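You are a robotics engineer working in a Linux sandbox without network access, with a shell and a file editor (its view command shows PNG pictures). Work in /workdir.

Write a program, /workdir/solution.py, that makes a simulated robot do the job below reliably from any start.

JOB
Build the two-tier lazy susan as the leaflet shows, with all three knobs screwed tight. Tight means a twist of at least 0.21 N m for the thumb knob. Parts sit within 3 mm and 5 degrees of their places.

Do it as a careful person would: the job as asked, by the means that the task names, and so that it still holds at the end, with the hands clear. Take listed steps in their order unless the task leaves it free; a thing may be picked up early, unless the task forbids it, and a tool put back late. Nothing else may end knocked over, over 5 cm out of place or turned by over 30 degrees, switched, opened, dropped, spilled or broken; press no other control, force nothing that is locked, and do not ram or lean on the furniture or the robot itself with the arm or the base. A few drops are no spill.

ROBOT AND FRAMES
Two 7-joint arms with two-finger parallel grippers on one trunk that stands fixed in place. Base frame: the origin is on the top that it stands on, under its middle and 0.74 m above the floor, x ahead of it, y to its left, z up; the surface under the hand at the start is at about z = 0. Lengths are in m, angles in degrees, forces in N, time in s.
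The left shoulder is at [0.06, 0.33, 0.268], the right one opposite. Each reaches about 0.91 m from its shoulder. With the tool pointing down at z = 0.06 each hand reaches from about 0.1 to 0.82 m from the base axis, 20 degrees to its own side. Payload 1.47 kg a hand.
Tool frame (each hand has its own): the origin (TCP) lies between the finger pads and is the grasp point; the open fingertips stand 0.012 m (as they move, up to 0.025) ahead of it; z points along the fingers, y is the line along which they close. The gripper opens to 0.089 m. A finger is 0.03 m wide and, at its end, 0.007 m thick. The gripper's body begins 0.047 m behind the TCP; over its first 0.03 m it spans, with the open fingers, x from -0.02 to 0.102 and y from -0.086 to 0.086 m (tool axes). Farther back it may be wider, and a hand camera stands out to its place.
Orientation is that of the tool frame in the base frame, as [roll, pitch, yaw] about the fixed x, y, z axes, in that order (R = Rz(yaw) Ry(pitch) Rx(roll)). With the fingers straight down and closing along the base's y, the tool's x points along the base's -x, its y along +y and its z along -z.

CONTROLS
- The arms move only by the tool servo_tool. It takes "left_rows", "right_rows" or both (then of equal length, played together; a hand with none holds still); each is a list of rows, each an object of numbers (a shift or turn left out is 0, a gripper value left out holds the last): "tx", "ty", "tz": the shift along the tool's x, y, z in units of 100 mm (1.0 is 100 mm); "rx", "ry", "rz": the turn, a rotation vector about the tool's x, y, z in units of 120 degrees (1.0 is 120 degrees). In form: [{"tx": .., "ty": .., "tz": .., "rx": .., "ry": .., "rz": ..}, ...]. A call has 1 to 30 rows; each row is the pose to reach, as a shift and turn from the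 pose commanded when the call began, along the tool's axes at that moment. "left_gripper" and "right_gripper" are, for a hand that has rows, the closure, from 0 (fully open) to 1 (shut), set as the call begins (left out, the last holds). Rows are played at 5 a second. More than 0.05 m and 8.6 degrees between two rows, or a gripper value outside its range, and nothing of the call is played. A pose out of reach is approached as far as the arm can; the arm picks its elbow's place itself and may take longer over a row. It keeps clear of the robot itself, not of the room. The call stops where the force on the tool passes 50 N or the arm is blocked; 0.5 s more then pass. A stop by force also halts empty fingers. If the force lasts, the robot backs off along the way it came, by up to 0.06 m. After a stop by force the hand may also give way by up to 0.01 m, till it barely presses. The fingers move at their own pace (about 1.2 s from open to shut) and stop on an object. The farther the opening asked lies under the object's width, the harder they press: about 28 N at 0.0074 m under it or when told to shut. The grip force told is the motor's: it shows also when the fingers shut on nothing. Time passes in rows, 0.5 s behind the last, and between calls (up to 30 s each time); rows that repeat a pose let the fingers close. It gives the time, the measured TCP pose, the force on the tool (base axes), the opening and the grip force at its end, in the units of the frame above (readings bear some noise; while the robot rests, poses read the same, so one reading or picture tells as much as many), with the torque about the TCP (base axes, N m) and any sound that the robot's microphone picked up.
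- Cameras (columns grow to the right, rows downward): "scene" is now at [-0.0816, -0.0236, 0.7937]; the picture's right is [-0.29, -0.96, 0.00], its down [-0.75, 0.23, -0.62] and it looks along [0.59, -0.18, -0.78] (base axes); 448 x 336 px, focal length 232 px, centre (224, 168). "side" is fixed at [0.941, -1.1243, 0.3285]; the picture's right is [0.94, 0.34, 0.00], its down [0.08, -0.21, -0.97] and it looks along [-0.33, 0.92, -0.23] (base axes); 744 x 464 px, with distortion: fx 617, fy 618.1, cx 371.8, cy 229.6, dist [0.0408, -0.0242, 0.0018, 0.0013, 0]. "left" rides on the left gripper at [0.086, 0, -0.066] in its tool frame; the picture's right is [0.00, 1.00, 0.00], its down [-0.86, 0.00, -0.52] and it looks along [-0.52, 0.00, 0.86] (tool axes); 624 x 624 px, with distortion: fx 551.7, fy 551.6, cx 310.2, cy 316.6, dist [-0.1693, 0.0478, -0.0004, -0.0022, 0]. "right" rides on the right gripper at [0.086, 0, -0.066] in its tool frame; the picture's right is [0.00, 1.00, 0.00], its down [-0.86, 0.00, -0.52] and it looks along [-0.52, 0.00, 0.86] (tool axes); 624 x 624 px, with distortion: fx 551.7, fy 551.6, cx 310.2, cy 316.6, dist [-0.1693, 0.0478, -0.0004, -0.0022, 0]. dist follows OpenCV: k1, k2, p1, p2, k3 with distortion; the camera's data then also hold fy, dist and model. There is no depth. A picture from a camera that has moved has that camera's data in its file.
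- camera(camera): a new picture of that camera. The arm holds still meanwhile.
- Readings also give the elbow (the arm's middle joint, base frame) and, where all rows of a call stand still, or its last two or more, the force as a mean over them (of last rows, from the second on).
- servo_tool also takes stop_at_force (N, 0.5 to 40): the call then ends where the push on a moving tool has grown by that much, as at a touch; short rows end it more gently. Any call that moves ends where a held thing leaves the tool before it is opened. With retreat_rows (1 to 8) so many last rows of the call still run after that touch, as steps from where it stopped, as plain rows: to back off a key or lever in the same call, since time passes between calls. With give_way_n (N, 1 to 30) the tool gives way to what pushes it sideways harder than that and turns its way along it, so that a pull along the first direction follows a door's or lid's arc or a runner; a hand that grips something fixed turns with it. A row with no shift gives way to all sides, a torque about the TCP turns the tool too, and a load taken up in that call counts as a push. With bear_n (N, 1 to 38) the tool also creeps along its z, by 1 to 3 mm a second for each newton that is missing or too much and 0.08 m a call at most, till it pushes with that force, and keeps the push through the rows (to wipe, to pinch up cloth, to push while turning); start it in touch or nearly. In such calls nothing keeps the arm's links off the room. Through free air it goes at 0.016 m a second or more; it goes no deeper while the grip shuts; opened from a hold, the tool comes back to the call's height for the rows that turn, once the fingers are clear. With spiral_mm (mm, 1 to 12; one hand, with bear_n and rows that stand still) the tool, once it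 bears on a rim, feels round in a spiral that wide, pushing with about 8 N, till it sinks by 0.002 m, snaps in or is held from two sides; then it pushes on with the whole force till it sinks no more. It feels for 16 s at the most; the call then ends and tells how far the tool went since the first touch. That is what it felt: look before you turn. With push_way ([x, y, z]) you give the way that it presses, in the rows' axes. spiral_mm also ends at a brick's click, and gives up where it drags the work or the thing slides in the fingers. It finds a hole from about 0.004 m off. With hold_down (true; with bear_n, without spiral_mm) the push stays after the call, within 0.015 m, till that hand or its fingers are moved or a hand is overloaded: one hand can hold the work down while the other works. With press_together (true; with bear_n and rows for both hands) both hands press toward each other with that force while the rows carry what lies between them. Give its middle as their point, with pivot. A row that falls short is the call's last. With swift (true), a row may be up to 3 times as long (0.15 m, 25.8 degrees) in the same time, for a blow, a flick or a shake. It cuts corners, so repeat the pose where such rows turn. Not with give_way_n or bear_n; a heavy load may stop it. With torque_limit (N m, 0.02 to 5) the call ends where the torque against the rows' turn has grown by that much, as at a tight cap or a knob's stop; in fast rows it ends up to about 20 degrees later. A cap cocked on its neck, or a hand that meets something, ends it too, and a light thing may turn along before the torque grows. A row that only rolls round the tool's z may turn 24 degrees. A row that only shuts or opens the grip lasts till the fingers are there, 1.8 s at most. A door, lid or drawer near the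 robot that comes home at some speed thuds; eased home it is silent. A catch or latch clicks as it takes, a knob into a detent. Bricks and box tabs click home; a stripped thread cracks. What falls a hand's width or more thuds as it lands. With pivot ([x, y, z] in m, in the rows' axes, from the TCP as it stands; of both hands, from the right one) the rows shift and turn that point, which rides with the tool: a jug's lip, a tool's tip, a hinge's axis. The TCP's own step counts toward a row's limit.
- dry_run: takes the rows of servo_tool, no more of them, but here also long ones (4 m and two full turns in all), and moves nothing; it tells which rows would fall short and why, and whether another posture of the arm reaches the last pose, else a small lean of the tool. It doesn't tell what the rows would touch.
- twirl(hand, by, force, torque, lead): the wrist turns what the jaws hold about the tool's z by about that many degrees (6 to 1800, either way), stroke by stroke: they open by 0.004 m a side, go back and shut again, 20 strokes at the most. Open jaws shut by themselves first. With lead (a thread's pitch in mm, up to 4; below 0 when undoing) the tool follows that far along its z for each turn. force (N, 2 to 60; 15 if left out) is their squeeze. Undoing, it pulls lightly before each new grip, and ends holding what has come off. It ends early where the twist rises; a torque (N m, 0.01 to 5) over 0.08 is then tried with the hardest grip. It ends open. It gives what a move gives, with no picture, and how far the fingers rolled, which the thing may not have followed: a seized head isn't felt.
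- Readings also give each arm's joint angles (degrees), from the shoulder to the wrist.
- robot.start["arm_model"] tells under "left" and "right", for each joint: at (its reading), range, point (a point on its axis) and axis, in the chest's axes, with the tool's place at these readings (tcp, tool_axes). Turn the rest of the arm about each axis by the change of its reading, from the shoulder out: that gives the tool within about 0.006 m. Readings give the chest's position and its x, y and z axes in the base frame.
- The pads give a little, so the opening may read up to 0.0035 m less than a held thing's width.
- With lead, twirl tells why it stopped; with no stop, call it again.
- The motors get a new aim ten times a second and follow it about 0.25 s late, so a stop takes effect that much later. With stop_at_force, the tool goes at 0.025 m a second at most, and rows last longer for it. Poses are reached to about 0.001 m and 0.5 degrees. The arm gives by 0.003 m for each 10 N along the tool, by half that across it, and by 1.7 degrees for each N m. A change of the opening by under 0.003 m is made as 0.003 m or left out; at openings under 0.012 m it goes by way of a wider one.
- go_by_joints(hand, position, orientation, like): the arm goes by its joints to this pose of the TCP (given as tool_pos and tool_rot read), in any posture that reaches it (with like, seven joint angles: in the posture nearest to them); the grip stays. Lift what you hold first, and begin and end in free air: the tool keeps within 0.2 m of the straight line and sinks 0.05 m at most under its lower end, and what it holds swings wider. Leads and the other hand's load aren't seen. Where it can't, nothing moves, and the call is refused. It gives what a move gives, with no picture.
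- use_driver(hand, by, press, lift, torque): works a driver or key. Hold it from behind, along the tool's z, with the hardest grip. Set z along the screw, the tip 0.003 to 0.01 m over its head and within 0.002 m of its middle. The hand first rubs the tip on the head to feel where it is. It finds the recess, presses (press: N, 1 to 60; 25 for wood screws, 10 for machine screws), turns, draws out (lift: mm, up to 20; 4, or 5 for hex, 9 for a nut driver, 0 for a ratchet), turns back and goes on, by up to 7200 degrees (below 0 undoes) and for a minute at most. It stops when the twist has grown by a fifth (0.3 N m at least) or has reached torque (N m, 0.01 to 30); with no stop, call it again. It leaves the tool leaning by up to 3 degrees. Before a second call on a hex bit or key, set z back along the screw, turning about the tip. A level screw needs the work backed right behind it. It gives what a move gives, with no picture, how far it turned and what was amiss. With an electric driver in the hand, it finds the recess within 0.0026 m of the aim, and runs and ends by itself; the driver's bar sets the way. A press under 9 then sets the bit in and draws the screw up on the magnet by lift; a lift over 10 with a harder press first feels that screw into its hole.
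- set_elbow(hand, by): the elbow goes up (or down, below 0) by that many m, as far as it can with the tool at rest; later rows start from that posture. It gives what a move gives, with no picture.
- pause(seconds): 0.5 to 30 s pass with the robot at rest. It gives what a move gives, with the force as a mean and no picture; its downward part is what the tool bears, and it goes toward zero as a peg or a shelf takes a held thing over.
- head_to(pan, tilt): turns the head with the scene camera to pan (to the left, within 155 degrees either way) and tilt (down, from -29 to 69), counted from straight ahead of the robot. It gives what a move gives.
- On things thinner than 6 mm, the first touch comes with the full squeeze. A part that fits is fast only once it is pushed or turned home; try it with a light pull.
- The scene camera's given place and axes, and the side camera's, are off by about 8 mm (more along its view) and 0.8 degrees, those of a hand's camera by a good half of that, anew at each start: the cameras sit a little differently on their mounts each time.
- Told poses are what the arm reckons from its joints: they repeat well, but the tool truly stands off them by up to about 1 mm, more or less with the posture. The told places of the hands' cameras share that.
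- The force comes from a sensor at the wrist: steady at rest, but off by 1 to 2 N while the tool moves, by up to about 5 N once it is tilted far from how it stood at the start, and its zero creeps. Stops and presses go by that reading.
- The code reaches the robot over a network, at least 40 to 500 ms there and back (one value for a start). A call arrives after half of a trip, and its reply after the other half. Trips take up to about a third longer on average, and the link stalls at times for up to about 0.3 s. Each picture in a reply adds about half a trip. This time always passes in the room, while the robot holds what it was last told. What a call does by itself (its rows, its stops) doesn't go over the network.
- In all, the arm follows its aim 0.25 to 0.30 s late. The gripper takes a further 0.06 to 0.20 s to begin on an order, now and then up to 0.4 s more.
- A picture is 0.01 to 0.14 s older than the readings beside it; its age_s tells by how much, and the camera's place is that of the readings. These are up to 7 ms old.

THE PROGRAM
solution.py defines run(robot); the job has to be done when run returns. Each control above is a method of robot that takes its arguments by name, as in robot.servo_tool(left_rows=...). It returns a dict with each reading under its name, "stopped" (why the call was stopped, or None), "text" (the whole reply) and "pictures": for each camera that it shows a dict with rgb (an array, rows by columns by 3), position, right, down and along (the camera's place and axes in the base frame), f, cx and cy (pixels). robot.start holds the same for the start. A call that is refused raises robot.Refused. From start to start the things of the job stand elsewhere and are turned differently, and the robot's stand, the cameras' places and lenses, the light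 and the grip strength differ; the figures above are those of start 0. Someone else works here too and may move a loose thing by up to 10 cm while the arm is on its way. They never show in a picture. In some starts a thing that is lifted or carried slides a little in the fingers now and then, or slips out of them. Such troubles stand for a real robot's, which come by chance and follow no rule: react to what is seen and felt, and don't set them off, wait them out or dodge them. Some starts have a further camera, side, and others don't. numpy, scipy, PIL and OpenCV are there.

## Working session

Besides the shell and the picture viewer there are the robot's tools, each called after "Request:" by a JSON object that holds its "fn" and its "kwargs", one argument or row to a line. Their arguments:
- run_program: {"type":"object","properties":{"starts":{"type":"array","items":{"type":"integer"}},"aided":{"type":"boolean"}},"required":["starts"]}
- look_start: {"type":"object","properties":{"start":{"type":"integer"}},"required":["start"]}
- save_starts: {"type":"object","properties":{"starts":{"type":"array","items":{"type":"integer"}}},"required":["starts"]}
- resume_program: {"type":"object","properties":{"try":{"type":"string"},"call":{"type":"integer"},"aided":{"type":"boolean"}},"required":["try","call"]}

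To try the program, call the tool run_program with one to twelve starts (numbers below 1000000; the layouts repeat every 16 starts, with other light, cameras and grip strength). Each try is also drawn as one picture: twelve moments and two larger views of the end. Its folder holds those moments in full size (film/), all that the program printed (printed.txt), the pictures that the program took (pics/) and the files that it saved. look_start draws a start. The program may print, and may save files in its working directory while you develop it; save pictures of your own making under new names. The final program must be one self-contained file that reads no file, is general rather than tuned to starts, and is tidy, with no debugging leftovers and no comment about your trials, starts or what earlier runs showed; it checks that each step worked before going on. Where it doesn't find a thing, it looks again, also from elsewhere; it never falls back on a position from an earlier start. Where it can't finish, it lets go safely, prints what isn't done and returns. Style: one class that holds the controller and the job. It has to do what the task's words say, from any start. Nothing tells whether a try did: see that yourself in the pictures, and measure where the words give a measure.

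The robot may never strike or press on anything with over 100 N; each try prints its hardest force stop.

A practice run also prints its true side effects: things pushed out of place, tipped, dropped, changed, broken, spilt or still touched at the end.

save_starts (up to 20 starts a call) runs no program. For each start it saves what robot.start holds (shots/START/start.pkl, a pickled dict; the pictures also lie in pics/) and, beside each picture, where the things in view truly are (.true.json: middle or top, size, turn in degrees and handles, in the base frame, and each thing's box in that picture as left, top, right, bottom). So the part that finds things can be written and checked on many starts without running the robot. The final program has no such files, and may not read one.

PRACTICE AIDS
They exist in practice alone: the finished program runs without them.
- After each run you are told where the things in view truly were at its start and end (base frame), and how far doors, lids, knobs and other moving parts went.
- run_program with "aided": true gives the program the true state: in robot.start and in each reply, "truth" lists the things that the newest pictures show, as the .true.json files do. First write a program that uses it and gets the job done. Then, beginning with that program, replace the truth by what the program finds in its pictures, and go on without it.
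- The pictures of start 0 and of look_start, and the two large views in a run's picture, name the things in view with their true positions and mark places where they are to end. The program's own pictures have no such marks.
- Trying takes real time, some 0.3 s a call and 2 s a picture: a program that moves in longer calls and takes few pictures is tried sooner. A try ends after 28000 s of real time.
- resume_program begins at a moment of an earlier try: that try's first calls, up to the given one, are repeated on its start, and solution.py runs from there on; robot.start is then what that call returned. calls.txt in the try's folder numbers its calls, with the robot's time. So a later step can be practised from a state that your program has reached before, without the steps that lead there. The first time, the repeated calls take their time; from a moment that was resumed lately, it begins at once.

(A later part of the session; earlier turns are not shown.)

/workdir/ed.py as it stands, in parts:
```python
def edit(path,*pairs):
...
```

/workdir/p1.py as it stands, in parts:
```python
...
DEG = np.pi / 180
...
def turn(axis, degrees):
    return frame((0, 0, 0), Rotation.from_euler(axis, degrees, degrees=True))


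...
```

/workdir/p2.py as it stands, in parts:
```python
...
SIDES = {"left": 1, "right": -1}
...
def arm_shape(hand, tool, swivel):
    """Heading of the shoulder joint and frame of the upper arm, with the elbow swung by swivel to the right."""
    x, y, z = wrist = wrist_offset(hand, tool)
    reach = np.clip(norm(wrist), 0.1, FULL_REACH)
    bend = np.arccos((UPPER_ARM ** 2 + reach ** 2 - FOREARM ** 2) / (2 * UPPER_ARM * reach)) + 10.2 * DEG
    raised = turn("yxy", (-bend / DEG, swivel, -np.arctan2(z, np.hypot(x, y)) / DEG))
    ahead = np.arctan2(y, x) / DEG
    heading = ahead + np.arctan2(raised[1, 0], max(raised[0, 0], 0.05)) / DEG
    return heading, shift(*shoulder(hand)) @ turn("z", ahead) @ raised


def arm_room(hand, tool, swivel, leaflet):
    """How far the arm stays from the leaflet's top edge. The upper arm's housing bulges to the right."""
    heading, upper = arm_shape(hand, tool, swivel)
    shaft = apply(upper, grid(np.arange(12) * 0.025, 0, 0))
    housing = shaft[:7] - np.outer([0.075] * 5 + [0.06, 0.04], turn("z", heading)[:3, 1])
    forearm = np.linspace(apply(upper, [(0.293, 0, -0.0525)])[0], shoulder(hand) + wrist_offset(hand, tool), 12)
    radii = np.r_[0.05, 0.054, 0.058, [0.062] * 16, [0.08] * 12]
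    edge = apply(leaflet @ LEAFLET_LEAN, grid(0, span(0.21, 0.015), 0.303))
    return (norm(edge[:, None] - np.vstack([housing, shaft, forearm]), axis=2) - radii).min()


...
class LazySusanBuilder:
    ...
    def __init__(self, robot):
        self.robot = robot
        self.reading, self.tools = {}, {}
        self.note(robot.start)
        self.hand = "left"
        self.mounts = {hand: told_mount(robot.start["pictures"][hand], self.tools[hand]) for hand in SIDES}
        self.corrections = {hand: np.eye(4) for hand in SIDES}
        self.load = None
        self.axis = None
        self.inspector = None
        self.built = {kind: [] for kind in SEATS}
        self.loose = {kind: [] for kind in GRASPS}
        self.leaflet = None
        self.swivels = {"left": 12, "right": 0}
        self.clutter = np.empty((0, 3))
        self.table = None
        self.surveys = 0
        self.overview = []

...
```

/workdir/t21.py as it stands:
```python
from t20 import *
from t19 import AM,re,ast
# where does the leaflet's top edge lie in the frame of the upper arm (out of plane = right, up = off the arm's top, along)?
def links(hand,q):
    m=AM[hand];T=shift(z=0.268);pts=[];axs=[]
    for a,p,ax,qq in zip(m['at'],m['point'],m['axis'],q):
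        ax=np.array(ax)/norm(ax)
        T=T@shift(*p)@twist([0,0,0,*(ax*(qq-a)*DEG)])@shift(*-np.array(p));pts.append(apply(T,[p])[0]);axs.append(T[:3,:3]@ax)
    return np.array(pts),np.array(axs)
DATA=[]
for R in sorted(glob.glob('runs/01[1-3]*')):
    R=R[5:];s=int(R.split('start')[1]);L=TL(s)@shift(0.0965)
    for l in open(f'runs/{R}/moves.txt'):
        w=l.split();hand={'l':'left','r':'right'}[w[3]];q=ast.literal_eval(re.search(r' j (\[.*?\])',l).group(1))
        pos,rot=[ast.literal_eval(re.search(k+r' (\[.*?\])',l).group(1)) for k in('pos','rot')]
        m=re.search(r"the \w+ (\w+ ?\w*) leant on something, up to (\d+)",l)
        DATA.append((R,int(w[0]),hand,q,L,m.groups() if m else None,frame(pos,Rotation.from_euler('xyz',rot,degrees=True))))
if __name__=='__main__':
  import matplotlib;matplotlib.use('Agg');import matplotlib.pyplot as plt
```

```bash
cd /workdir && sed -n 520,1075p p2.py
```

```text
            if len(points):
                paint(view.hidden, view, points)

    @staticmethod
    def find_discs(views, kinds, region):
        found = {}
        for kind in kinds:
            pose = find_disc([without(view, found.items()) for view in views], MODELS[kind], region)
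            if pose is not None:
                found[kind] = pose
        return found

    def lacking(self, kind):
        return len(SEATS[kind]) - len(self.built[kind])

    def take_stock(self, views):
        """Finds what is built so far and all the parts that are still loose."""
        self.mask_leaflet(views)
        self.overview = views
        for view in views:
            edge_maps(view)
        if self.built["lower tier"]:
            self.find_carousel(views)
        kinds = [kind for kind in ("lower tier", "upper tier", "ring") if self.lacking(kind)]
        carousel = [("lower tier", self.axis @ seat) for seat in self.built["lower tier"]]
        discs = self.find_discs([without(view, carousel) for view in views], kinds + ["base"] * (not carousel), WORK_AREA)
        if "base" in discs:
            self.axis, self.built["base"] = levelled(discs["base"]), SEATS["base"]
        elif self.axis is None:
            raise RuntimeError("the base wasn't seen")
        for kind in DISCS[1:]:
            self.loose[kind] = [discs[kind]] if kind in discs else []
        self.loose["knob"] = self.off_seats("knob", find_knobs(views, WORK_AREA))
        self.loose["post"] = self.find_loose_posts(views) if self.lacking("post") else []

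    def find_loose_posts(self, views):
        """As many posts as are lacking: clear standing ones, then fallen ones, then faint standing ones."""
        standing, posts = list(standing_posts(views, WORK_AREA)), []
        for candidates, least in ((standing, 0.44), (fallen_posts(views, WORK_AREA), 0.53), (standing, 0.36)):
            if len(posts) < self.lacking("post"):
                found = self.off_seats("post", find_posts(views, candidates, least))
                posts += [pose for pose in found if all(apart(pose, other) > 0.01 for other in posts)]
        return posts[:self.lacking("post")]

    def find_carousel(self, views):
        deck = self.top_deck()
        region = (*self.axis[:2, 3], 0.1, 0.1)
        pose = find_disc(views, round_solids(MODELS[deck]), region, SEATS[deck][0][2, 3])
        if pose is not None:
            self.axis = shift(*(pose - self.axis)[:2, 3]) @ self.axis

    def top_deck(self):
        return "upper tier" if self.built["upper tier"] else "lower tier"

    def survey(self):
        views = []
        for hand in sorted(SIDES, key=lambda hand: hand != self.hand):
            self.use(hand)
            views += self.scan()
        self.take_stock(views)

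    def rise(self, kind, pose):
        """How far a part stands above the height of its seat."""
        return (pose - self.axis @ SEATS[kind][0])[2, 3]

    def off_seats(self, kind, poses):
        """Those of the poses that are nowhere near a seat, however the carousel is turned."""
        return [pose for pose in poses if abs(apart(pose, self.axis) - SEATS[kind][0][0, 3]) > 0.01
                or abs(self.rise(kind, pose)) > 0.025 or tilt_of(pose) > 20]

    def is_seated(self, kind, pose):
        return tilt_of(pose) < 3 and self.rise(kind, pose) < 0.0035 + THREAD_TRAVEL * (kind == "knob")

    def inspect(self, kind):
        """Measures the assembly from close by and notes which parts of this kind are in place."""
        support = SUPPORT[kind]
        self.grip(FULL_GAP)
        spot = self.axis @ shift(z=SEATS[support][0][2, 3] + 0.04 * (support == "lower tier"))
        swing = 45 + 10 * (self.surveys % 3)
        views = [self.look_at(spot, 0.25, heading, 15) for heading in (swing, -swing)]
        self.loose[kind] = self.off_seats(kind, self.loose[kind])
        if kind.endswith("tier"):
            self.inspect_tier(views, kind)
        else:
            self.inspect_seats(views, kind)
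        self.inspector = self.hand

    def inspect_tier(self, views, kind):
        pose = refit(views, kind, self.axis @ SEATS[kind][0], 0.009, self.standing_on(kind))
        self.built[kind] = []
        if pose is None:
            self.measure_deck(views, SUPPORT[kind])
        elif self.is_seated(kind, pose):
            self.built[kind] = SEATS[kind]
            self.follow_deck(pose)
        else:
            self.loose[kind] = [pose]

    def inspect_seats(self, views, kind):
        deck = SUPPORT[kind]
        vacant = [inv(self.axis @ SEATS[deck][0]) @ seat for seat in self.free_seats(kind)]
        self.measure_deck(views, deck, placed(MODELS[kind], vacant))
        self.built[kind] = []
        least, doubt = (0.38, 0.005) if kind == "knob" else (0.48, 0.0024)
        for seat in SEATS[kind]:
            pose = refit(views, kind, self.axis @ seat, 0.009, least=least)
            if pose is not None and self.is_seated(kind, pose) and apart(pose, self.axis @ seat) < doubt:
                self.built[kind].append(seat @ shift(z=self.rise(kind, pose) * (kind == "knob")))
            elif pose is not None:
                self.loose[kind].insert(0, pose)
        self.measure_deck(views, deck)

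    def measure_deck(self, views, deck, guests=()):
        seat = self.axis @ SEATS[deck][0]
        pose = refit(views, deck, seat, 0.009, self.standing_on(deck), guests)
        if pose is None or tilt_of(pose) > 3:
            raise RuntimeError(f"the {deck} isn't where it was")
        self.follow_deck(pose)
        self.axis[2, 3] = np.clip(self.axis[2, 3] + pose[2, 3] - seat[2, 3], -0.002, 0.002)

    def follow_deck(self, pose):
        self.axis = shift(*pose[:2, 3], self.axis[2, 3]) @ turn("z", yaw_of(pose))

    def standing_on(self, deck):
        """The solids of fitted posts and knobs that show above a part, in that part's frame."""
        shapes = [shape for kind in ("post", "knob")
                  for shape in placed(MODELS[kind], [inv(SEATS[deck][0]) @ seat for seat in self.built[kind]])]
        return [shape for shape in shapes if shape.z1 > 0.008]

    # ------------------------------------------------------------ planning

    def free_seats(self, kind, turned=0):
        return [self.axis @ turn("z", turned) @ seat @ shift(z=RELEASE_HEIGHT.get(kind, 0))
                for seat in SEATS[kind] if all(apart(seat, taken) > 0.02 for taken in self.built[kind])]

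    def maps(self, but=None, assembly=True):
        return [height_map(self.obstacles(but, assembly), margin) for margin in (0.004, 0.014)]

    def strain(self, hand, tool, gap, maps, floor=0.0):
        """How awkward a tool pose is; infinite where the hand can't get there."""
        if -tool[2, 2] < np.cos(58 * DEG) or abs(tool[2, 1]) > 0.45:
            return np.inf
        lean = np.arccos(min(-tool[2, 2], 1))
        spare = min(spare_reach(hand, shift(z=z) @ tool) for z in (0, 0.05)) - 0.03 * lean ** 2
        if spare < 0.001 or recline(hand, shift(z=0.06) @ tool) > 36:
            return np.inf
        ahead = bearing(hand, tool) * DEG
        roll = abs(coordinates(hand, tool)[5] - ahead)
        tight, roomy = (headroom(heights, tool, hand_points(gap), floor) for heights in maps)
        room = self.room(hand, tool) - 0.02 * lean ** 2
        if tight < -0.001 or room < 0 or roll + lean / 2 > 150 * DEG:
            return np.inf
        outward = max(tool[:2, 2] @ (np.cos(ahead), np.sin(ahead)) - 0.2, 0)
        posture = 0.3 * roll ** 2 + 4 * lean + 4 * outward + 8 * abs(tool[2, 1])
        return posture + 60 * max(0.02 - spare, 0) + (120 * max(0.025 - room, 0)) ** 2 + 2 * (roomy < -0.001)

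    def plan(self, kind, pose, targets, maps, seating=True):
        """The easiest way for one hand to bring a part to one of the targets, or None."""
        spins = [turn("z", angle) for angle in range(0, 360, SYMMETRY[kind])]

        def easiest(hand, way, poses):
            floors = [apply(place, CLOUDS[kind])[:, 2].min() for place in poses]
            options = [(self.strain(hand, place @ spin @ way.tool, way.width + 0.016, maps, floor), place @ spin)
                       for place, floor in zip(poses, floors) for spin in spins]
            return min(options, key=lambda option: option[0])

        plans = []
        for hand, way in product(SIDES, GRASPS[kind] if targets else []):
            cost, source = easiest(hand, way, [pose])
            if cost < np.inf and (way.seats or not seating):
                more, target = easiest(hand, way, targets)
                cost += more + way.cost + 0.5 * (hand != self.hand)
                spin = inv(pose) @ source
                plans.append(Plan(cost, hand, kind, pose, spin @ way.tool, way.width, target @ inv(spin)))
        return min((plan for plan in plans if plan.cost < np.inf), key=lambda plan: plan.cost, default=None)

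    def bare_places(self, kind, attitudes, toward, but=None):
        """Yields, spot by spot and nearest first, the poses in which a part could be put down there."""
        heights = height_map(self.obstacles(but), 0.03)
        spots = [shift(x, y) for x, y in grid(np.arange(0.36, 0.72, 0.03), span(0.66, 0.03))
                 if (self.table.find_simplex(grid((x - 0.01, x + 0.04), y)) >= 0).all()]
        for spot in sorted(spots, key=lambda spot: apart(spot, toward)):
            poses = [resting(kind, spot @ attitude @ inv(middle_of(kind))) for attitude in attitudes]
            poses = [pose for pose in poses if apart(spot, self.axis) > 0.18 and headroom(heights, pose, CLOUDS[kind]) > 0
                     and looks_bare(self.overview, apply(pose, CLOUDS[kind]))]
            if poses:
                yield poses

    def plan_aside(self, kind, pose, toward):
        """A plan to stand a part on a bare spot, or else to lay it down, at best so that it can be stood up next."""
        maps = self.maps(but=pose)
        on_side = [turn("yz", (90, angle)) for angle in range(0, 360, 30) if kind not in DISCS]
        stands = sum(islice(self.bare_places(kind, [np.eye(4)], toward, pose), 0, 45, 3), [])
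        lies = sum(islice(self.bare_places(kind, on_side, toward, pose), 0, 45, 4), [])
        rated = []
        for plan in filter(None, (self.plan(kind, pose, [place], maps, seating=False) for place in stands + lies)):
            cost = plan.cost + 25 * apart(plan.target, toward)
            if tilt_of(plan.target) > 20:
                sequel = self.plan(kind, plan.target, stands[:4], [maps[1]] * 2, seating=False)
                cost += 5 + sequel.cost if sequel else 22
            rated.append((cost, plan))
        return min(rated, key=lambda pair: pair[0], default=(0, None))[1]

    # ------------------------------------------------------------ handling parts

    def pick(self, plan):
        """Looks at the part from two sides, grips it and lifts it clear."""
        kind, pose, opening = plan.kind, plan.pose, plan.width + 0.016
        self.use(plan.hand)
        if self.room(self.hand, pose @ plan.grasp) < 0.05:
            self.face(pose)
        top = apply(pose, CLOUDS[kind])[:, 2].max()
        lift = shift(z=top + 0.015 - apply(pose @ plan.grasp, hand_points(opening))[:, 2].min())
        roomy = headroom(self.maps()[1], lift @ pose @ plan.grasp, hand_points(0.06)) > 0.005
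        self.grip(0.06 if roomy else opening)
        heading = coordinates(self.hand, pose @ plan.grasp)[5] / DEG - bearing(self.hand, pose)
        distance = 0.26 if kind.endswith("tier") else 0.2
        views = [self.look_at(pose @ middle_of(kind), distance, heading - np.copysign(60, heading), 5)]
        for _ in range(4):
            pose = refit(views, kind, pose)
            if pose is None or refit(views[-1:], kind, pose, play=MM) is None:
                raise RuntimeError(f"the {kind} isn't where it was")
            if len(views) > 1 and apart(pose @ plan.grasp, self.tool) < 0.003:
                break
            self.travel(lift @ pose @ plan.grasp)
            views.append(self.look())
        self.move(lift @ pose @ plan.grasp)
        if apart(pose @ plan.grasp, self.tool) > 0.004:
            raise RuntimeError(f"the {kind} is out of reach")
        self.grip(opening)
        force = self.steady_force()
        if self.descend(lift[2, 3], 3 * MM, 5) and self.tool[2, 3] > (pose @ plan.grasp)[2, 3] + 0.0035:
            raise RuntimeError(f"the fingers met something above the {kind}")
        self.grip(0)
        if abs(self.gap - plan.width) > min(0.004, plan.width / 2):
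            raise RuntimeError(f"the fingers didn't close on the {kind}")
        hold = inv(self.look().tool) @ pose
        hold = shift(y=-(hold @ plan.grasp)[1, 3]) @ hold
        if plan.width < 0.005:
            hold = shift(z=0.02) @ turn("x", np.copysign(RIM_SAG, hold[1, 3])) @ shift(z=-0.02) @ hold
        self.load = SimpleNamespace(kind=kind, gripped=hold, hold=hold, width=self.gap, origin=pose, views=[])
        self.loose[kind] = [other for other in self.loose[kind] if other is not plan.pose]
        if kind == "knob" and apart(pose, self.axis) < 0.095 and self.is_fast(force):
            self.release()
            raise RuntimeError("the knob is fast on its stud")
        self.move(shift(z=0.028) @ self.tool)

    def holding(self):
        return self.load is not None and self.gap > self.load.width / 2

    def check_load(self):
        """Makes sure that the part is still held and sees how it sits in the fingers."""
        load = self.load
        if not self.holding():
            raise RuntimeError(f"the {load.kind} slipped out of the fingers")
        load.views = [*load.views[-1:], self.look()]
        load.hold = held_pose(load.views, load.kind, load.gripped)
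        return load.views[-1]

    def steady_force(self):
        self.note(self.robot.pause(seconds=1))
        return np.array(self.reading[self.hand + "_wrist_force"])

    def is_fast(self, unloaded):
        """Tries the load with a light pull, and takes the pull back if its stud holds it."""
        start = self.tool
        self.move(shift(z=0.006) @ start)
        fast = norm(self.steady_force() - unloaded) > 0.7
        if fast:
            self.move(start)
        return fast

    def lower_load(self, target, height):
        """Lowers the load from height onto target; returns whether it went home without catching."""
        kind = self.load.kind
        self.move(shift(z=height) @ target @ inv(self.load.hold))
        force, torque = self.steady_force(), self.torque()
        self.descend(height + 0.004)
        levered = kind == "upper tier" and norm(self.torque() - torque) > 0.22
        home = (self.tool @ self.load.hold - target)[2, 3] < CAUGHT[kind] and not levered
        return home or kind == "knob" and self.is_fast(force)

    def release(self):
        """Opens the fingers and lifts them off the part."""
        kind, pose = self.load.kind, self.tool @ self.load.hold
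        self.loose[kind].insert(0, pose)
        self.grip(self.load.width + 0.011)
        self.load = None
        lowest = apply(self.tool, hand_points(round(self.gap, 3)))[:, 2].min()
        self.move(shift(z=apply(pose, CLOUDS[kind])[:, 2].max() + 0.015 - lowest) @ self.tool)

    def seat_load(self, target):
        """Brings the load over its seat, lines it up by sight and lowers it home."""
        kind = self.load.kind
        self.travel(shift(z=ENTRY[kind] + (0.018 if kind in DISCS else 0.034)) @ target @ inv(self.load.hold))
        for dx, dy, spin in (np.multiply(nudge, sign) for nudge in NUDGES for sign in (1, -1)):
            for _ in range(3):
                target = self.sight_seat(self.check_load()) @ target
                goal = shift(z=ENTRY[kind] + 0.006) @ target @ inv(self.load.hold)
                if norm(goal[:3, 3] - self.tool[:3, 3]) < 0.002 and angle_between(goal, self.tool) < 1.5:
                    break
                self.move(goal)
            aside = shift(*self.tool[:2, :2] @ (dx * MM, dy * MM)) @ self.axis @ turn("z", spin) @ inv(self.axis)
            if self.lower_load(aside @ target, ENTRY[kind] + 0.005):
                return self.release()
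            self.move(goal)
        raise RuntimeError(f"the {kind} didn't go into its place")

    def sight_seat(self, view):
        """Measures the support past the load; returns how far it stands from where it was taken to be."""
        kind = self.load.kind
        if kind.endswith("tier"):
            return np.eye(4)
        support = SUPPORT[kind]
        before = self.axis @ SEATS[support][0]
        pose, quality = fit([without(view, [(kind, view.tool @ self.load.hold)])], MODELS[support] + self.standing_on(support),
                            before, (1, 1, 0, 0, 0, 2 * (kind != "ring")), reach=6)
        if quality < 0.3:
            raise RuntimeError(f"the {support} isn't where it was")
        self.axis = pose @ inv(SEATS[support][0])
        return pose @ inv(before)

    def set_aside(self, kind, pose, toward):
        """Moves a part to a bare spot, or turns the carousel if that keeps the hands from the part."""
        plan = self.plan_aside(kind, pose, toward)
        if plan:
            self.pick(plan)
            self.put_down(plan.target)
        elif self.built["lower tier"] and apart(pose @ middle_of(kind), self.axis) < 0.19:
            self.turn_carousel(70)
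        else:
            raise RuntimeError(f"no hand can take hold of the {kind}")

    def put_down(self, target):
        self.travel(shift(z=0.028) @ target @ inv(self.load.hold))
        self.descend(0.042, 1.5 * MM)
        self.release()

    def turn_carousel(self, angle):
        """Pinches the top tier's rim and leads it round by angle."""
        rim = SEATS[self.top_deck()][0][2, 3] + MODELS[self.top_deck()][0].z1
        steps = np.linspace(0, angle, 2 + int(abs(angle) / 15))
        maps = self.maps(assembly=False)
        options = []
        for hand, side, spin in product(SIDES, (1, -1), range(0, 360, 15)):
            pinch = grasp((0, 93.5 * side, rim / MM - 8), 3, spin=spin).tool
            if min(apart(pinch, station) for station in STATIONS) > 0.055:
                way = [self.axis @ turn("z", step) @ pinch for step in steps]
                options.append((max(self.strain(hand, tool, 0.02, maps) for tool in way), hand, way))
        cost, hand, way = min(options, key=lambda option: option[0])
        if cost == np.inf:
            raise RuntimeError("no hand can turn the carousel")
        self.use(hand)
        self.grip(0.018)
        self.travel(shift(z=0.025) @ way[0])
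        if self.descend(0.025, 2 * MM):
            raise RuntimeError("the fingers met something above the rim")
        self.grip(0)
        self.glide([coordinates(hand, tool) for tool in way], 0.005)
        self.grip(0.016)
        moved = self.axis @ turn("z", angle) @ inv(self.axis)
        for kind, poses in self.loose.items():
            poses[:] = [moved @ pose if apart(pose @ middle_of(kind), self.axis) < 0.085 else pose for pose in poses]
        self.axis, self.inspector = moved @ self.axis, None
        self.move(shift(z=0.03) @ self.tool)

    def arrange(self, kind):
        """A plan for the next part of this kind; turns the carousel or regrips the part where needed."""
        for _ in range(8):
            parts = [(pose, self.maps(but=pose)) for pose in self.loose[kind][:self.lacking(kind)]]
            if not parts:
                raise RuntimeError(f"no loose {kind} was seen")
            for angle in sorted(range(-180, 180, 20), key=abs) if self.built["lower tier"] else [0]:
                plans = [self.plan(kind, pose, self.free_seats(kind, angle), maps) for pose, maps in parts]
                if any(plans):
                    break
            if not any(plans):
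                pose, _ = parts[self.surveys % len(parts)]
                self.set_aside(kind, pose, shift(0.5, pose[1, 3]) if tilt_of(pose) > 20 else shift(0.45))
            elif angle:
                self.turn_carousel(np.clip(angle + np.copysign(20, angle), -120, 120))
            else:
                return min(filter(None, plans), key=lambda plan: plan.cost)
        raise RuntimeError(f"the {kind} can't be brought to its place")

    def add(self, kind):
        """Puts all parts of a kind in their places and checks each by sight."""
        if kind in ("ring", "lower tier"):
            self.clear_space()
        if self.inspector is None and (self.built["ring"] or self.surveys):
            self.use("left" if self.axis[1, 3] > -0.1 * SIDES[self.hand] else "right")
            self.inspect(kind)
        for _ in range(12):
            if not self.lacking(kind):
                return
            plan = self.arrange(kind)
            known = len(self.loose[kind] + self.built[kind])
            self.use(plan.hand)
            if self.inspector == plan.hand:
                self.pick(plan)
                self.seat_load(plan.target)
            self.inspect(kind)
            if len(self.loose[kind] + self.built[kind]) < known:
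                raise RuntimeError(f"a {kind} has left its place")
        raise RuntimeError(f"the {kind} doesn't stay in its place")

    def clear_space(self):
        """Moves away what lies on the base, and knobs that the tiers would put out of the hand's reach."""
        for kind, room in (("lower tier", 0.1), ("ring", 0.06), ("knob", 0.15)):
            for pose in self.off_seats(kind, self.loose[kind][:3]):
                if apart(pose, self.axis) < room:
                    self.set_aside(kind, pose, pose)

    # ------------------------------------------------------------ screwing

    def roll(self, angle, sink=0.0, stride=23, **options):
        """Rolls the tool clockwise about its own axis; returns whether it went the whole way."""
        shares = np.linspace(0, 1, 2 + int(abs(angle) / stride))[1:]
        return self.follow([self.tool @ shift(z=sink * s) @ turn("z", angle * s) for s in shares], **options)

    def torque(self):
        return np.array(self.reading[self.hand + "_wrist_torque"])

    def knob_grip(self, knob):
        """The tool pose that takes a knob across the carousel's radius, with the wrist wound back."""
        x, y, _ = knob[:3, 3] - self.axis[:3, 3]
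        wound = bearing(self.hand, knob) + 70
        heading = wound + wrap(np.degrees(np.arctan2(y, x)) - wound, 180)
        return shift(x, y, 0.17) @ shift(*self.axis[:3, 3]) @ pointing_down(heading)

    def reach_knob(self, station):
        """Sets the open fingers of the hand that reaches it best round a knob."""
        def spare(hand, angle):
            return spare_reach(hand, self.axis @ turn("z", angle) @ STATIONS[station] @ shift(z=0.21) @ pointing_down(0))

        hand = max(SIDES, key=lambda hand: min(spare(hand, 0), 0.03) + 0.001 * (hand == self.hand))
        if spare(hand, 0) < 0.005:
            self.turn_carousel(max((-90, -60, 60, 90), key=lambda angle: spare(hand, angle)))
        self.use(hand)
        self.inspect("knob")
        if self.lacking("knob"):
            raise RuntimeError("a knob isn't on its stud")
        self.grip(0.04)
        knob = self.axis @ self.built["knob"][station]
        self.travel(shift(z=0.036) @ self.knob_grip(knob))
        seen, _ = fit([self.look()], MODELS["knob"], knob, (0.3, 0.3, 0, 0, 0, 0), reach=6)
        self.move(shift(z=0.025) @ seen @ inv(knob) @ self.knob_grip(knob))
        if self.descend(0.025, 2.5 * MM, 5):
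            raise RuntimeError("the fingers met something above the knob")

    def grip_knob(self):
        self.grip(0)
        if abs(self.gap - 0.028) > 0.004:
            raise RuntimeError("the fingers didn't close on the knob")

    def wind_back(self, start, rest):
        """Lets go of the knob without any twist left in the frame, and rolls back to start."""
        for _ in range(10):
            if self.torque()[2] - rest < 0.045:
                break
            self.roll(-np.clip(12 * (self.torque()[2] - rest), 1, 2.5))
        self.grip(0.037)
        angle = (coordinates(self.hand, self.tool)[5] - coordinates(self.hand, start)[5]) / DEG
        self.roll(angle, self.tool[2, 3] - start[2, 3])

    def tighten(self, rest):
        """Turns the gripped knob in small steps; returns whether it is tight. Weak fingers slip short of the aim."""
        twists, levels = [0.0], [0.0] * 5
        for _ in range(26):
            self.roll(5)
            twists.append(self.torque()[2] - rest)
            levels.append(max(levels[-1], np.mean(twists[-2:])))
            slipping = levels[-1] - levels[-6] < 0.005
            if levels[-1] > (TIGHT if slipping else TIGHT_AIM):
                return True
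        return False

    def screw(self, station):
        """Runs a knob down its stud stroke by stroke, and tightens it once it is snug."""
        self.add("knob")
        self.reach_knob(station)
        start, idle = self.tool, []
        stroke = coordinates(self.hand, start)[5] / DEG - bearing(self.hand, start) + 150
        snug = False
        for _ in range(int(4500 / stroke)):
            idle.append(self.torque()[2])
            self.grip_knob()
            tight = snug and self.tighten(np.mean(idle))
            snug = not snug and not self.roll(stroke, stroke / 360 * MM, 18, torque_limit=0.08)
            self.wind_back(start, np.mean(idle))
            if tight:
                return self.move(shift(z=0.04) @ self.tool)
        raise RuntimeError("the knob didn't come tight")

    def check_knobs(self):
        """Looks whether all knobs have run down onto the tier, and screws any that hasn't."""
        self.inspect("knob")
        self.add("knob")
        for station in range(3):
            if self.rise("knob", self.axis @ self.built["knob"][station]) > THREAD_TRAVEL / 2:
                self.screw(station)

    # ------------------------------------------------------------ the job

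    def refuge(self):
        """Where to put the load down when a step has failed."""
        load, maps = self.load, self.maps()
        attitude = shift(*-load.origin[:3, 3]) @ load.origin
        for pose, in [] if load.kind in DISCS else self.bare_places(load.kind, [attitude], shift(0.5, load.origin[1, 3])):
            if self.strain(self.hand, pose @ inv(load.hold), 0.04, maps) < np.inf:
                return pose
        return load.origin

    def let_go(self):
        """Puts down what is still held, opens the fingers and lifts the hand clear."""
        with suppress(RuntimeError):
            if self.holding():
                self.put_down(self.refuge())
        if self.holding():
            self.descend(0.18, 2 * MM)
        self.load = None
        self.grip(min(self.gap + 0.014, FULL_GAP))
        with suppress(RuntimeError):
            self.move(shift(z=np.clip(0.22 - self.tool[2, 3], 0.01, 0.1)) @ self.tool)

    def attempt(self, step, *arguments):
        """Tries a step several times, looking over the table anew after each failure."""
        for tried in range(8):
            try:
                if tried and self.table is not None:
                    self.survey()
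                step(*arguments)
                return True
            except (RuntimeError, self.robot.Refused) as trouble:
                print(f"Setback: {trouble}")
                self.surveys += 1
                self.inspector = None
                self.let_go()
        return False

    def build(self):
        steps = [("find the parts", self.get_ready), ("clear the space round the base", self.clear_space)]
        steps += [(f"fit each {kind}", self.add, kind) for kind in GRASPS]
        steps += [(f"tighten knob {station + 1}", self.screw, station) for station in range(3)]
        steps += [("check the knobs", self.check_knobs)]
        for self.hand in SIDES:
            self.raise_elbow()
        while steps and self.attempt(*steps[0][1:]):
            steps.pop(0)
        with suppress(RuntimeError):
            self.park()
        print("Not done: " + "; ".join(step[0] for step in steps) if steps else "The lazy susan is built.")


def run(robot):
    LazySusanBuilder(robot).build()
```

```bash
cd /workdir && cat t41.py t22.py ed.py dbg.py
```

```text
from t22 import *
import re,ast
rows=[]
for f in sorted(glob.glob('runs/01[1-9]*/moves.txt')+glob.glob('runs/02*/moves.txt')):
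    R=f.split('/')[1]
    try: s=int(R.split('start')[1])%16;L=TL(s)@shift(.0965)
    except Exception: continue
    edge=apply(L@LEAFLET_LEAN,grid(0,span(.21,.005),.303))
    best={}
    for l in open(f):
        w=l.split();hand={'l':'left','r':'right'}[w[3]];j=ast.literal_eval(re.search(r' j (\[.*?\])',l).group(1))
        F=shift(*shoulder(hand))@turn('z',-SIDES[hand]*j[0])@turn('y',j[1]-90)
        q=apply(inv(F),edge)*(1,-SIDES[hand],1)
        h=np.c_[np.arange(7)*.025,[0.075]*5+[0.06,0.04],np.zeros(7)]
        d=norm(q[:,None]-h,axis=2);i=d.min(1).argmin();k=(hand,'leant' in l)
        if k not in best or d.min()<best[k][0]: best[k]=(d.min(),R,w[0],hand,j[:3],q[i]*1e3,'leant' in l)
    rows+=best.values()
for hand in SIDES:
    for r in sorted([r for r in rows if r[3]==hand],key=lambda r:r[0])[:12]: print('%.0f'%(r[0]*1e3),*r[1:])
from t21 import *
for R,n,hand,q,L,m,tool in DATA if __name__=='__main__' else []:
    if m and (R,n) in (('012_start1',429),('013_start1',315),('013_start13',389),('013_start13',551),('013_start7',329)) or (R,n) in (('013_start0',295),('013_start13',323),('013_start1',187),('013_start1',311),('013_start7',64),('013_start1',12)): print(R,n,q[:3],m,'%.0f'%(arm_room(hand,tool,0,L)*1e3))
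def things(s):
    o={}
    for f in glob.glob(f'shots/{s}/pics/*.true.json')+glob.glob(f'shots/{s+16}/pics/*.true.json'):
        for t in json.load(open(f))['things']:
            for k in MODELS:
                if t['name']==NAMES.get(k,k):
                    P=shift(*t['centre'][:2],t['foot_top_z'][0])@turn('z',t['yaw']+90*k.endswith('tier'))
                    if t['tilt']>170:P=P@shift(z=.03)@turn('y',180)
                    if all(apart(P,Q)>.01 for Q in o.setdefault(k,[])):o[k].append(P)
    return o
def world(s):
    o=things(s);B=LazySusanBuilder.__new__(LazySusanBuilder)
    B.axis=o.pop('base')[0];B.built={k:[] for k in SEATS};B.built['base']=SEATS['base'];B.loose={k:o.get(k,[]) for k in GRASPS};B.hand='left';B.leaflet=TL(s)@shift(.0965);B.surveys=0;B.load=None
    B.clutter=leaflet_points(B.leaflet);B.swivels={h:best_swivel(h,B.leaflet) for h in SIDES};B.table=Delaunay([p[:2,3] for ps in [[B.axis],*B.loose.values()] for p in ps]);return B
if __name__=='__main__':
  for s in range(16):
    if s==6: continue
    B=world(s);out=[];t=time.process_time()
    for kind in GRASPS:
        for pose in list(B.loose[kind]):
            maps=B.maps(but=pose)
            for angle in (0,40,-40,80,-80):
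                p=B.plan(kind,pose,B.free_seats(kind,angle),maps)
                if p: break
            if p:
                B.axis=B.axis@turn('z',angle);B.hand=p.hand
                r=[B.room(p.hand,x@p.grasp)*1e3 for x in (p.pose,p.target)]
                if min(r)<25 or p.cost>1.2 or angle: out.append('%s %s c%.1f r%.0f/%.0f t%.0f a%d'%(kind[:5],p.hand[0],p.cost,*r,180-tilt_of(p.pose@p.grasp),angle))
                B.built[kind]=B.built[kind]+[min(SEATS[kind],key=lambda q:apart(B.axis@q,p.target))]
            else: out.append(kind+' NONE t%.0f'%tilt_of(pose))
            B.loose[kind]=[q for q in B.loose[kind] if q is not pose]
    print(s,list(B.swivels.values()),sum(map(len,B.built.values())),'; '.join(out))
def edit(path,*pairs):
    s=open(path).read()
    for a,b in zip(pairs[::2],pairs[1::2]):
        if isinstance(a,tuple):
            assert s.count(a[0])==1,('start',a[0],s.count(a[0]))
            i=s.index(a[0]);j=s.index(a[1],i+1) if a[1] else len(s);s=s[:i]+b+s[j:]
        else:
            assert s.count(a)==1,(a,s.count(a));s=s.replace(a,b)
    open(path,'w').write(s)


# ================================================================ development logging
import builtins, pickle, time, traceback, functools
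_LOG = SimpleNamespace(calls=0, t=0.0, depth=0, pics=[], truth=[], me=None)
def _w(*a):
    with open('log.txt', 'a') as f: f.write('%4d %6.1f ' % (_LOG.calls, _LOG.t) + ' ' * _LOG.depth + ' '.join(map(str, a)) + '\n')
def print(*a):
    builtins.print(_LOG.calls, *a); _w('PRINT', *a)
def _S(x):
    if isinstance(x, np.ndarray) and x.shape == (4, 4): return '(%.1f %.1f %.1f y%.1f t%.1f)' % (*(x[:3, 3] * 1e3), yaw_of(x), tilt_of(x))
    if isinstance(x, Plan): return 'Plan[%.1f %s %s at %s tool %s -> %s tool %s]' % (x.cost, x.hand, x.kind, _S(x.pose), _S(x.pose @ x.grasp), _S(x.target), _S(x.target @ x.grasp))
    if isinstance(x, Solid): return ''
    if isinstance(x, SimpleNamespace): return 'v%s' % getattr(x, 'n', '?')
    if isinstance(x, (list, tuple)): return '[' + ' '.join(map(_S, x)) + ']'
    if isinstance(x, dict): return '{' + ' '.join('%s:%s' % (k, _S(v)) for k, v in x.items()) + '}'
    if isinstance(x, (float, np.floating)): return '%.4g' % x
    return str(x)
_NAMES = {'base': 'lazy susan base', 'ring': 'ball ring', 'post': 'square post', 'knob': 'thumb knob'}
def _T(kind, pose=None):
    o = [t for t in _LOG.truth or [] if t['name'] == _NAMES.get(kind, kind)]
    c = lambda t: np.array(t.get('centre', t.get('top')))
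    if pose is not None and o: o = [min(o, key=lambda t: norm(c(t) - pose[:3, 3]))]
    return ' '.join('T<%.1f %.1f %.1f y%s t%s>' % (*(c(t)[:2] * 1e3), t['foot_top_z'][0] * 1e3, t.get('yaw'), t.get('tilt')) for t in o)
class _Robot:
    def __init__(s, r): s._r = r; s.start = r.start; s.Refused = r.Refused
    def __getattr__(s, name):
        def call(**kw):
            _LOG.calls += 1
            r = getattr(s._r, name)(**kw)
            _LOG.t = r.get('time', _LOG.t)
            if name == 'camera': _LOG.truth = r.get('truth')
            else:
                h = _LOG.me.hand
                extra = {k: v for k, v in r.items() if not k.startswith(('left_', 'right_', 'chest', 'head')) and 'allow a turn' not in k and k not in ('stopped', 'text', 'time', 'truth', 'pictures', 'arm_model')}
                with open('moves.txt', 'a') as f:
                    f.write('%4d %6.1f %s %s n%d %s pos %s rot %s F %s M %s gap %s gf %s j %s %s %s\n' % (_LOG.calls, _LOG.t, name[:5], h[0], len(kw.get(h + '_rows', [])), {k[-8:]: round(v, 2) for k, v in kw.items() if isinstance(v, (int, float))} or '', r[h + '_tool_pos'], r[h + '_tool_rot'], r[h + '_wrist_force'], r[h + '_wrist_torque'], r[h + '_finger_gap'], r[h + '_grasp_force'], [round(j) for j in r[h + '_joint angles']], r['stopped'] or '', extra or ''))
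                extra = {k: v for k, v in extra.items() if 'mean' not in k and not k.startswith('stopped') and 'so far' not in k}
                if extra: (print if any('leant' in k for k in extra) else _w)('EXTRA', extra)
            return r
        return call
def _trace(f, method=True, after=None):
    @functools.wraps(f)
    def g(*a, **kw):
        args = a[1:] if method else a
        if method and f.__name__ in _OPEN: _w(f.__name__ + ':', *map(_S, args))
        _LOG.depth += 1; t = time.process_time()
        try: out = f(*a, **kw)
        finally: _LOG.depth -= 1
        t = time.process_time() - t
        if after or f.__name__ not in _OPEN: _w(f.__name__, *(map(_S, args) if f.__name__ not in _OPEN else ''), '=>', _S(out), after(a, out) if after else '', '%.0fs' % t if t > 2 else '')
        return out
    return g
_OPEN = ('pick', 'seat_load', 'set_aside', 'put_down', 'turn_carousel', 'add', 'screw', 'tighten', 'survey', 'let_go', 'inspect', 'release')
_B = LazySusanBuilder
_AFTER = {'inspect': lambda a, o: 'axis ' + _S(a[0].axis) + ' built ' + _S(a[0].built[a[1]]),
          'take_stock': lambda a, o: 'axis ' + _S(a[0].axis) + ' ' + _S(a[0].loose),
          'calibrate': lambda a, o: _S(a[0].corrections[a[0].hand]), 'screw': lambda a, o: '', 'tighten': lambda a, o: '',
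          'find_surroundings': lambda a, o: _S(a[0].leaflet) + _S(a[0].swivels)}
for _n in set(_OPEN) | set(_AFTER) | {'lower_load', 'sight_seat', 'is_fast', 'steady_force'}:
    if hasattr(_B, _n): setattr(_B, _n, _trace(getattr(_B, _n), True, _AFTER.get(_n)))
refit = _trace(refit, False, lambda a, o: _T(a[1], a[2]))
held_pose = _trace(held_pose, False, lambda a, o: 'world ' + _S(a[0][-1].tool @ o) + _T(a[1], a[0][-1].tool))
_look = _B.look
def _look2(self):
    v = _look(self); v.n = _LOG.calls
    _LOG.pics.append(dict(n=v.n, hand=self.hand, gap=v.gap, corr=self.corrections[self.hand], mount=self.mounts[self.hand], told=v.told, focal=v.focal, centre=v.centre, dist=v.distortion, truth=_LOG.truth,
                          load=self.load and dict(vars(self.load)), axis=self.axis, built=dict(self.built), loose={k: list(p) for k, p in self.loose.items()}, leaflet=self.leaflet, by=[f.name for f in traceback.extract_stack()[-7:-1] if f.name != 'g']))
    pickle.dump(_LOG.pics, open('pics.pkl', 'wb'))
    return v
_B.look = _look2
def run(robot):
    _LOG.me = _B(_Robot(robot))
    try: _LOG.me.build()
    except Exception: print(traceback.format_exc()[-1500:])
    _w('cpu', time.process_time())
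```

```bash
cd /workdir && python3 t22.py > /tmp/t22_before.txt 2>&1; python3 - <<'E'
from ed import edit
edit('p2.py',
'with the elbow swung by swivel to the right."""','with the elbow swung inward by swivel."""',
'raised = turn("yxy", (-bend / DEG, swivel, -np','raised = turn("yxy", (-bend / DEG, SIDES[hand] * swivel, -np',
"The upper arm's housing bulges to the right.","The upper arm's housing bulges inward.",
'housing = shaft[:7] - np.outer(','housing = shaft[:7] - SIDES[hand] * np.outer(',
'self.swivels = {"left": 12, "right": 0}','self.swivels = dict.fromkeys(SIDES, 12)')
E
python3 t22.py > /tmp/t22_after.txt 2>&1; cat /tmp/t22_before.txt; echo; cat /tmp/t22_after.txt
```

```text
012_start1 429 [10, 62, -46] ('upper arm', '10') 5
013_start0 295 [18, 65, 47] None -8
013_start1 12 [-18, 6, -1] None 47
013_start1 187 [26, 52, 9] None 21
013_start1 311 [-20, 50, 4] None 7
013_start1 315 [-20, 52, 4] ('upper arm', '5') 4
013_start13 323 [23, 74, -6] None -6
013_start13 389 [74, 72, -13] ('forearm', '37') -53
013_start13 551 [76, 64, -15] ('upper arm', '13') -14
013_start7 64 [-21, 6, 2] None 14
013_start7 329 [30, 61, -16] ('upper arm', '31') -5
0 [0, 0] 10 knob l c2.4 r168/96 t15 a0; knob r c1.9 r17/48 t0 a0
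1 [0, 0] 10 post l c0.6 r19/58 t0 a0; post r c3.8 r170/62 t20 a0; knob l c3.2 r19/58 t15 a0; knob l c3.7 r17/58 t15 a0
2 [0, 0] 10 knob l c5.5 r175/153 t15 a0
3 [0, 0] 10 knob l c2.5 r62/94 t15 a0
4 [0, 0] 10 knob l c3.6 r63/77 t15 a0
5 [0, 0] 10 post r c1.4 r63/37 t10 a0; knob l c2.4 r142/143 t15 a0
7 [0, 0] 9 upper r c0.1 r25/85 t0 a0; knob l c0.9 r20/74 t0 a0; knob NONE t180; knob l c2.1 r36/59 t0 a0
8 [0, 0] 10 knob l c0.6 r19/76 t0 a0; knob r c2.5 r69/105 t0 a0
9 [0, 0] 10 
10 [0, 0] 9 knob NONE t0
11 [0, 0] 10 knob r c5.2 r41/58 t15 a0
12 [20, 0] 10 ring l c0.2 r22/25 t0 a0; knob l c0.0 r24/35 t0 a0; knob l c0.0 r24/33 t0 a0; knob r c2.9 r65/92 t15 a0
13 [0, 0] 9 knob NONE t180; knob l c2.5 r80/87 t15 a0
14 [0, 0] 10 
15 [0, 0] 10 knob r c2.6 r34/51 t0 a0

012_start1 429 [10, 62, -46] ('upper arm', '10') 5
013_start0 295 [18, 65, 47] None 32
013_start1 12 [-18, 6, -1] None 47
013_start1 187 [26, 52, 9] None 21
013_start1 311 [-20, 50, 4] None 7
013_start1 315 [-20, 52, 4] ('upper arm', '5') 4
013_start13 323 [23, 74, -6] None -6
013_start13 389 [74, 72, -13] ('forearm', '37') -53
013_start13 551 [76, 64, -15] ('upper arm', '13') -14
013_start7 64 [-21, 6, 2] None 14
013_start7 329 [30, 61, -16] ('upper arm', '31') -5
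0 [0, 0] 10 knob l c2.4 r168/96 t15 a0
1 [0, 0] 10 post l c0.6 r19/58 t0 a0; post r c3.8 r151/62 t20 a0; knob l c3.2 r19/58 t15 a0; knob l c3.7 r17/58 t15 a0
2 [0, 0] 10 knob r c4.9 r33/70 t15 a0
3 [0, 0] 10 knob l c2.5 r62/94 t15 a0
4 [0, 0] 10 knob l c3.6 r63/77 t15 a0
5 [0, 0] 10 knob l c2.4 r142/143 t15 a0
7 [0, 0] 9 knob l c0.9 r20/74 t0 a0; knob NONE t180; knob l c2.1 r36/59 t0 a0
8 [0, 0] 10 knob l c0.6 r19/76 t0 a0; knob r c2.5 r69/102 t0 a0
9 [0, 0] 10 
10 [0, 0] 9 knob NONE t0
11 [0, 0] 10 knob r c5.2 r72/72 t15 a0
12 [20, 0] 10 ring l c0.2 r22/25 t0 a0; knob l c0.0 r24/35 t0 a0; knob l c0.0 r24/33 t0 a0; knob r c2.9 r65/75 t15 a0
13 [0, 0] 9 knob NONE t180; knob l c2.5 r80/87 t15 a0
14 [0, 0] 10 
15 [0, 12] 10 knob r c2.6 r36/49 t0 a0
```

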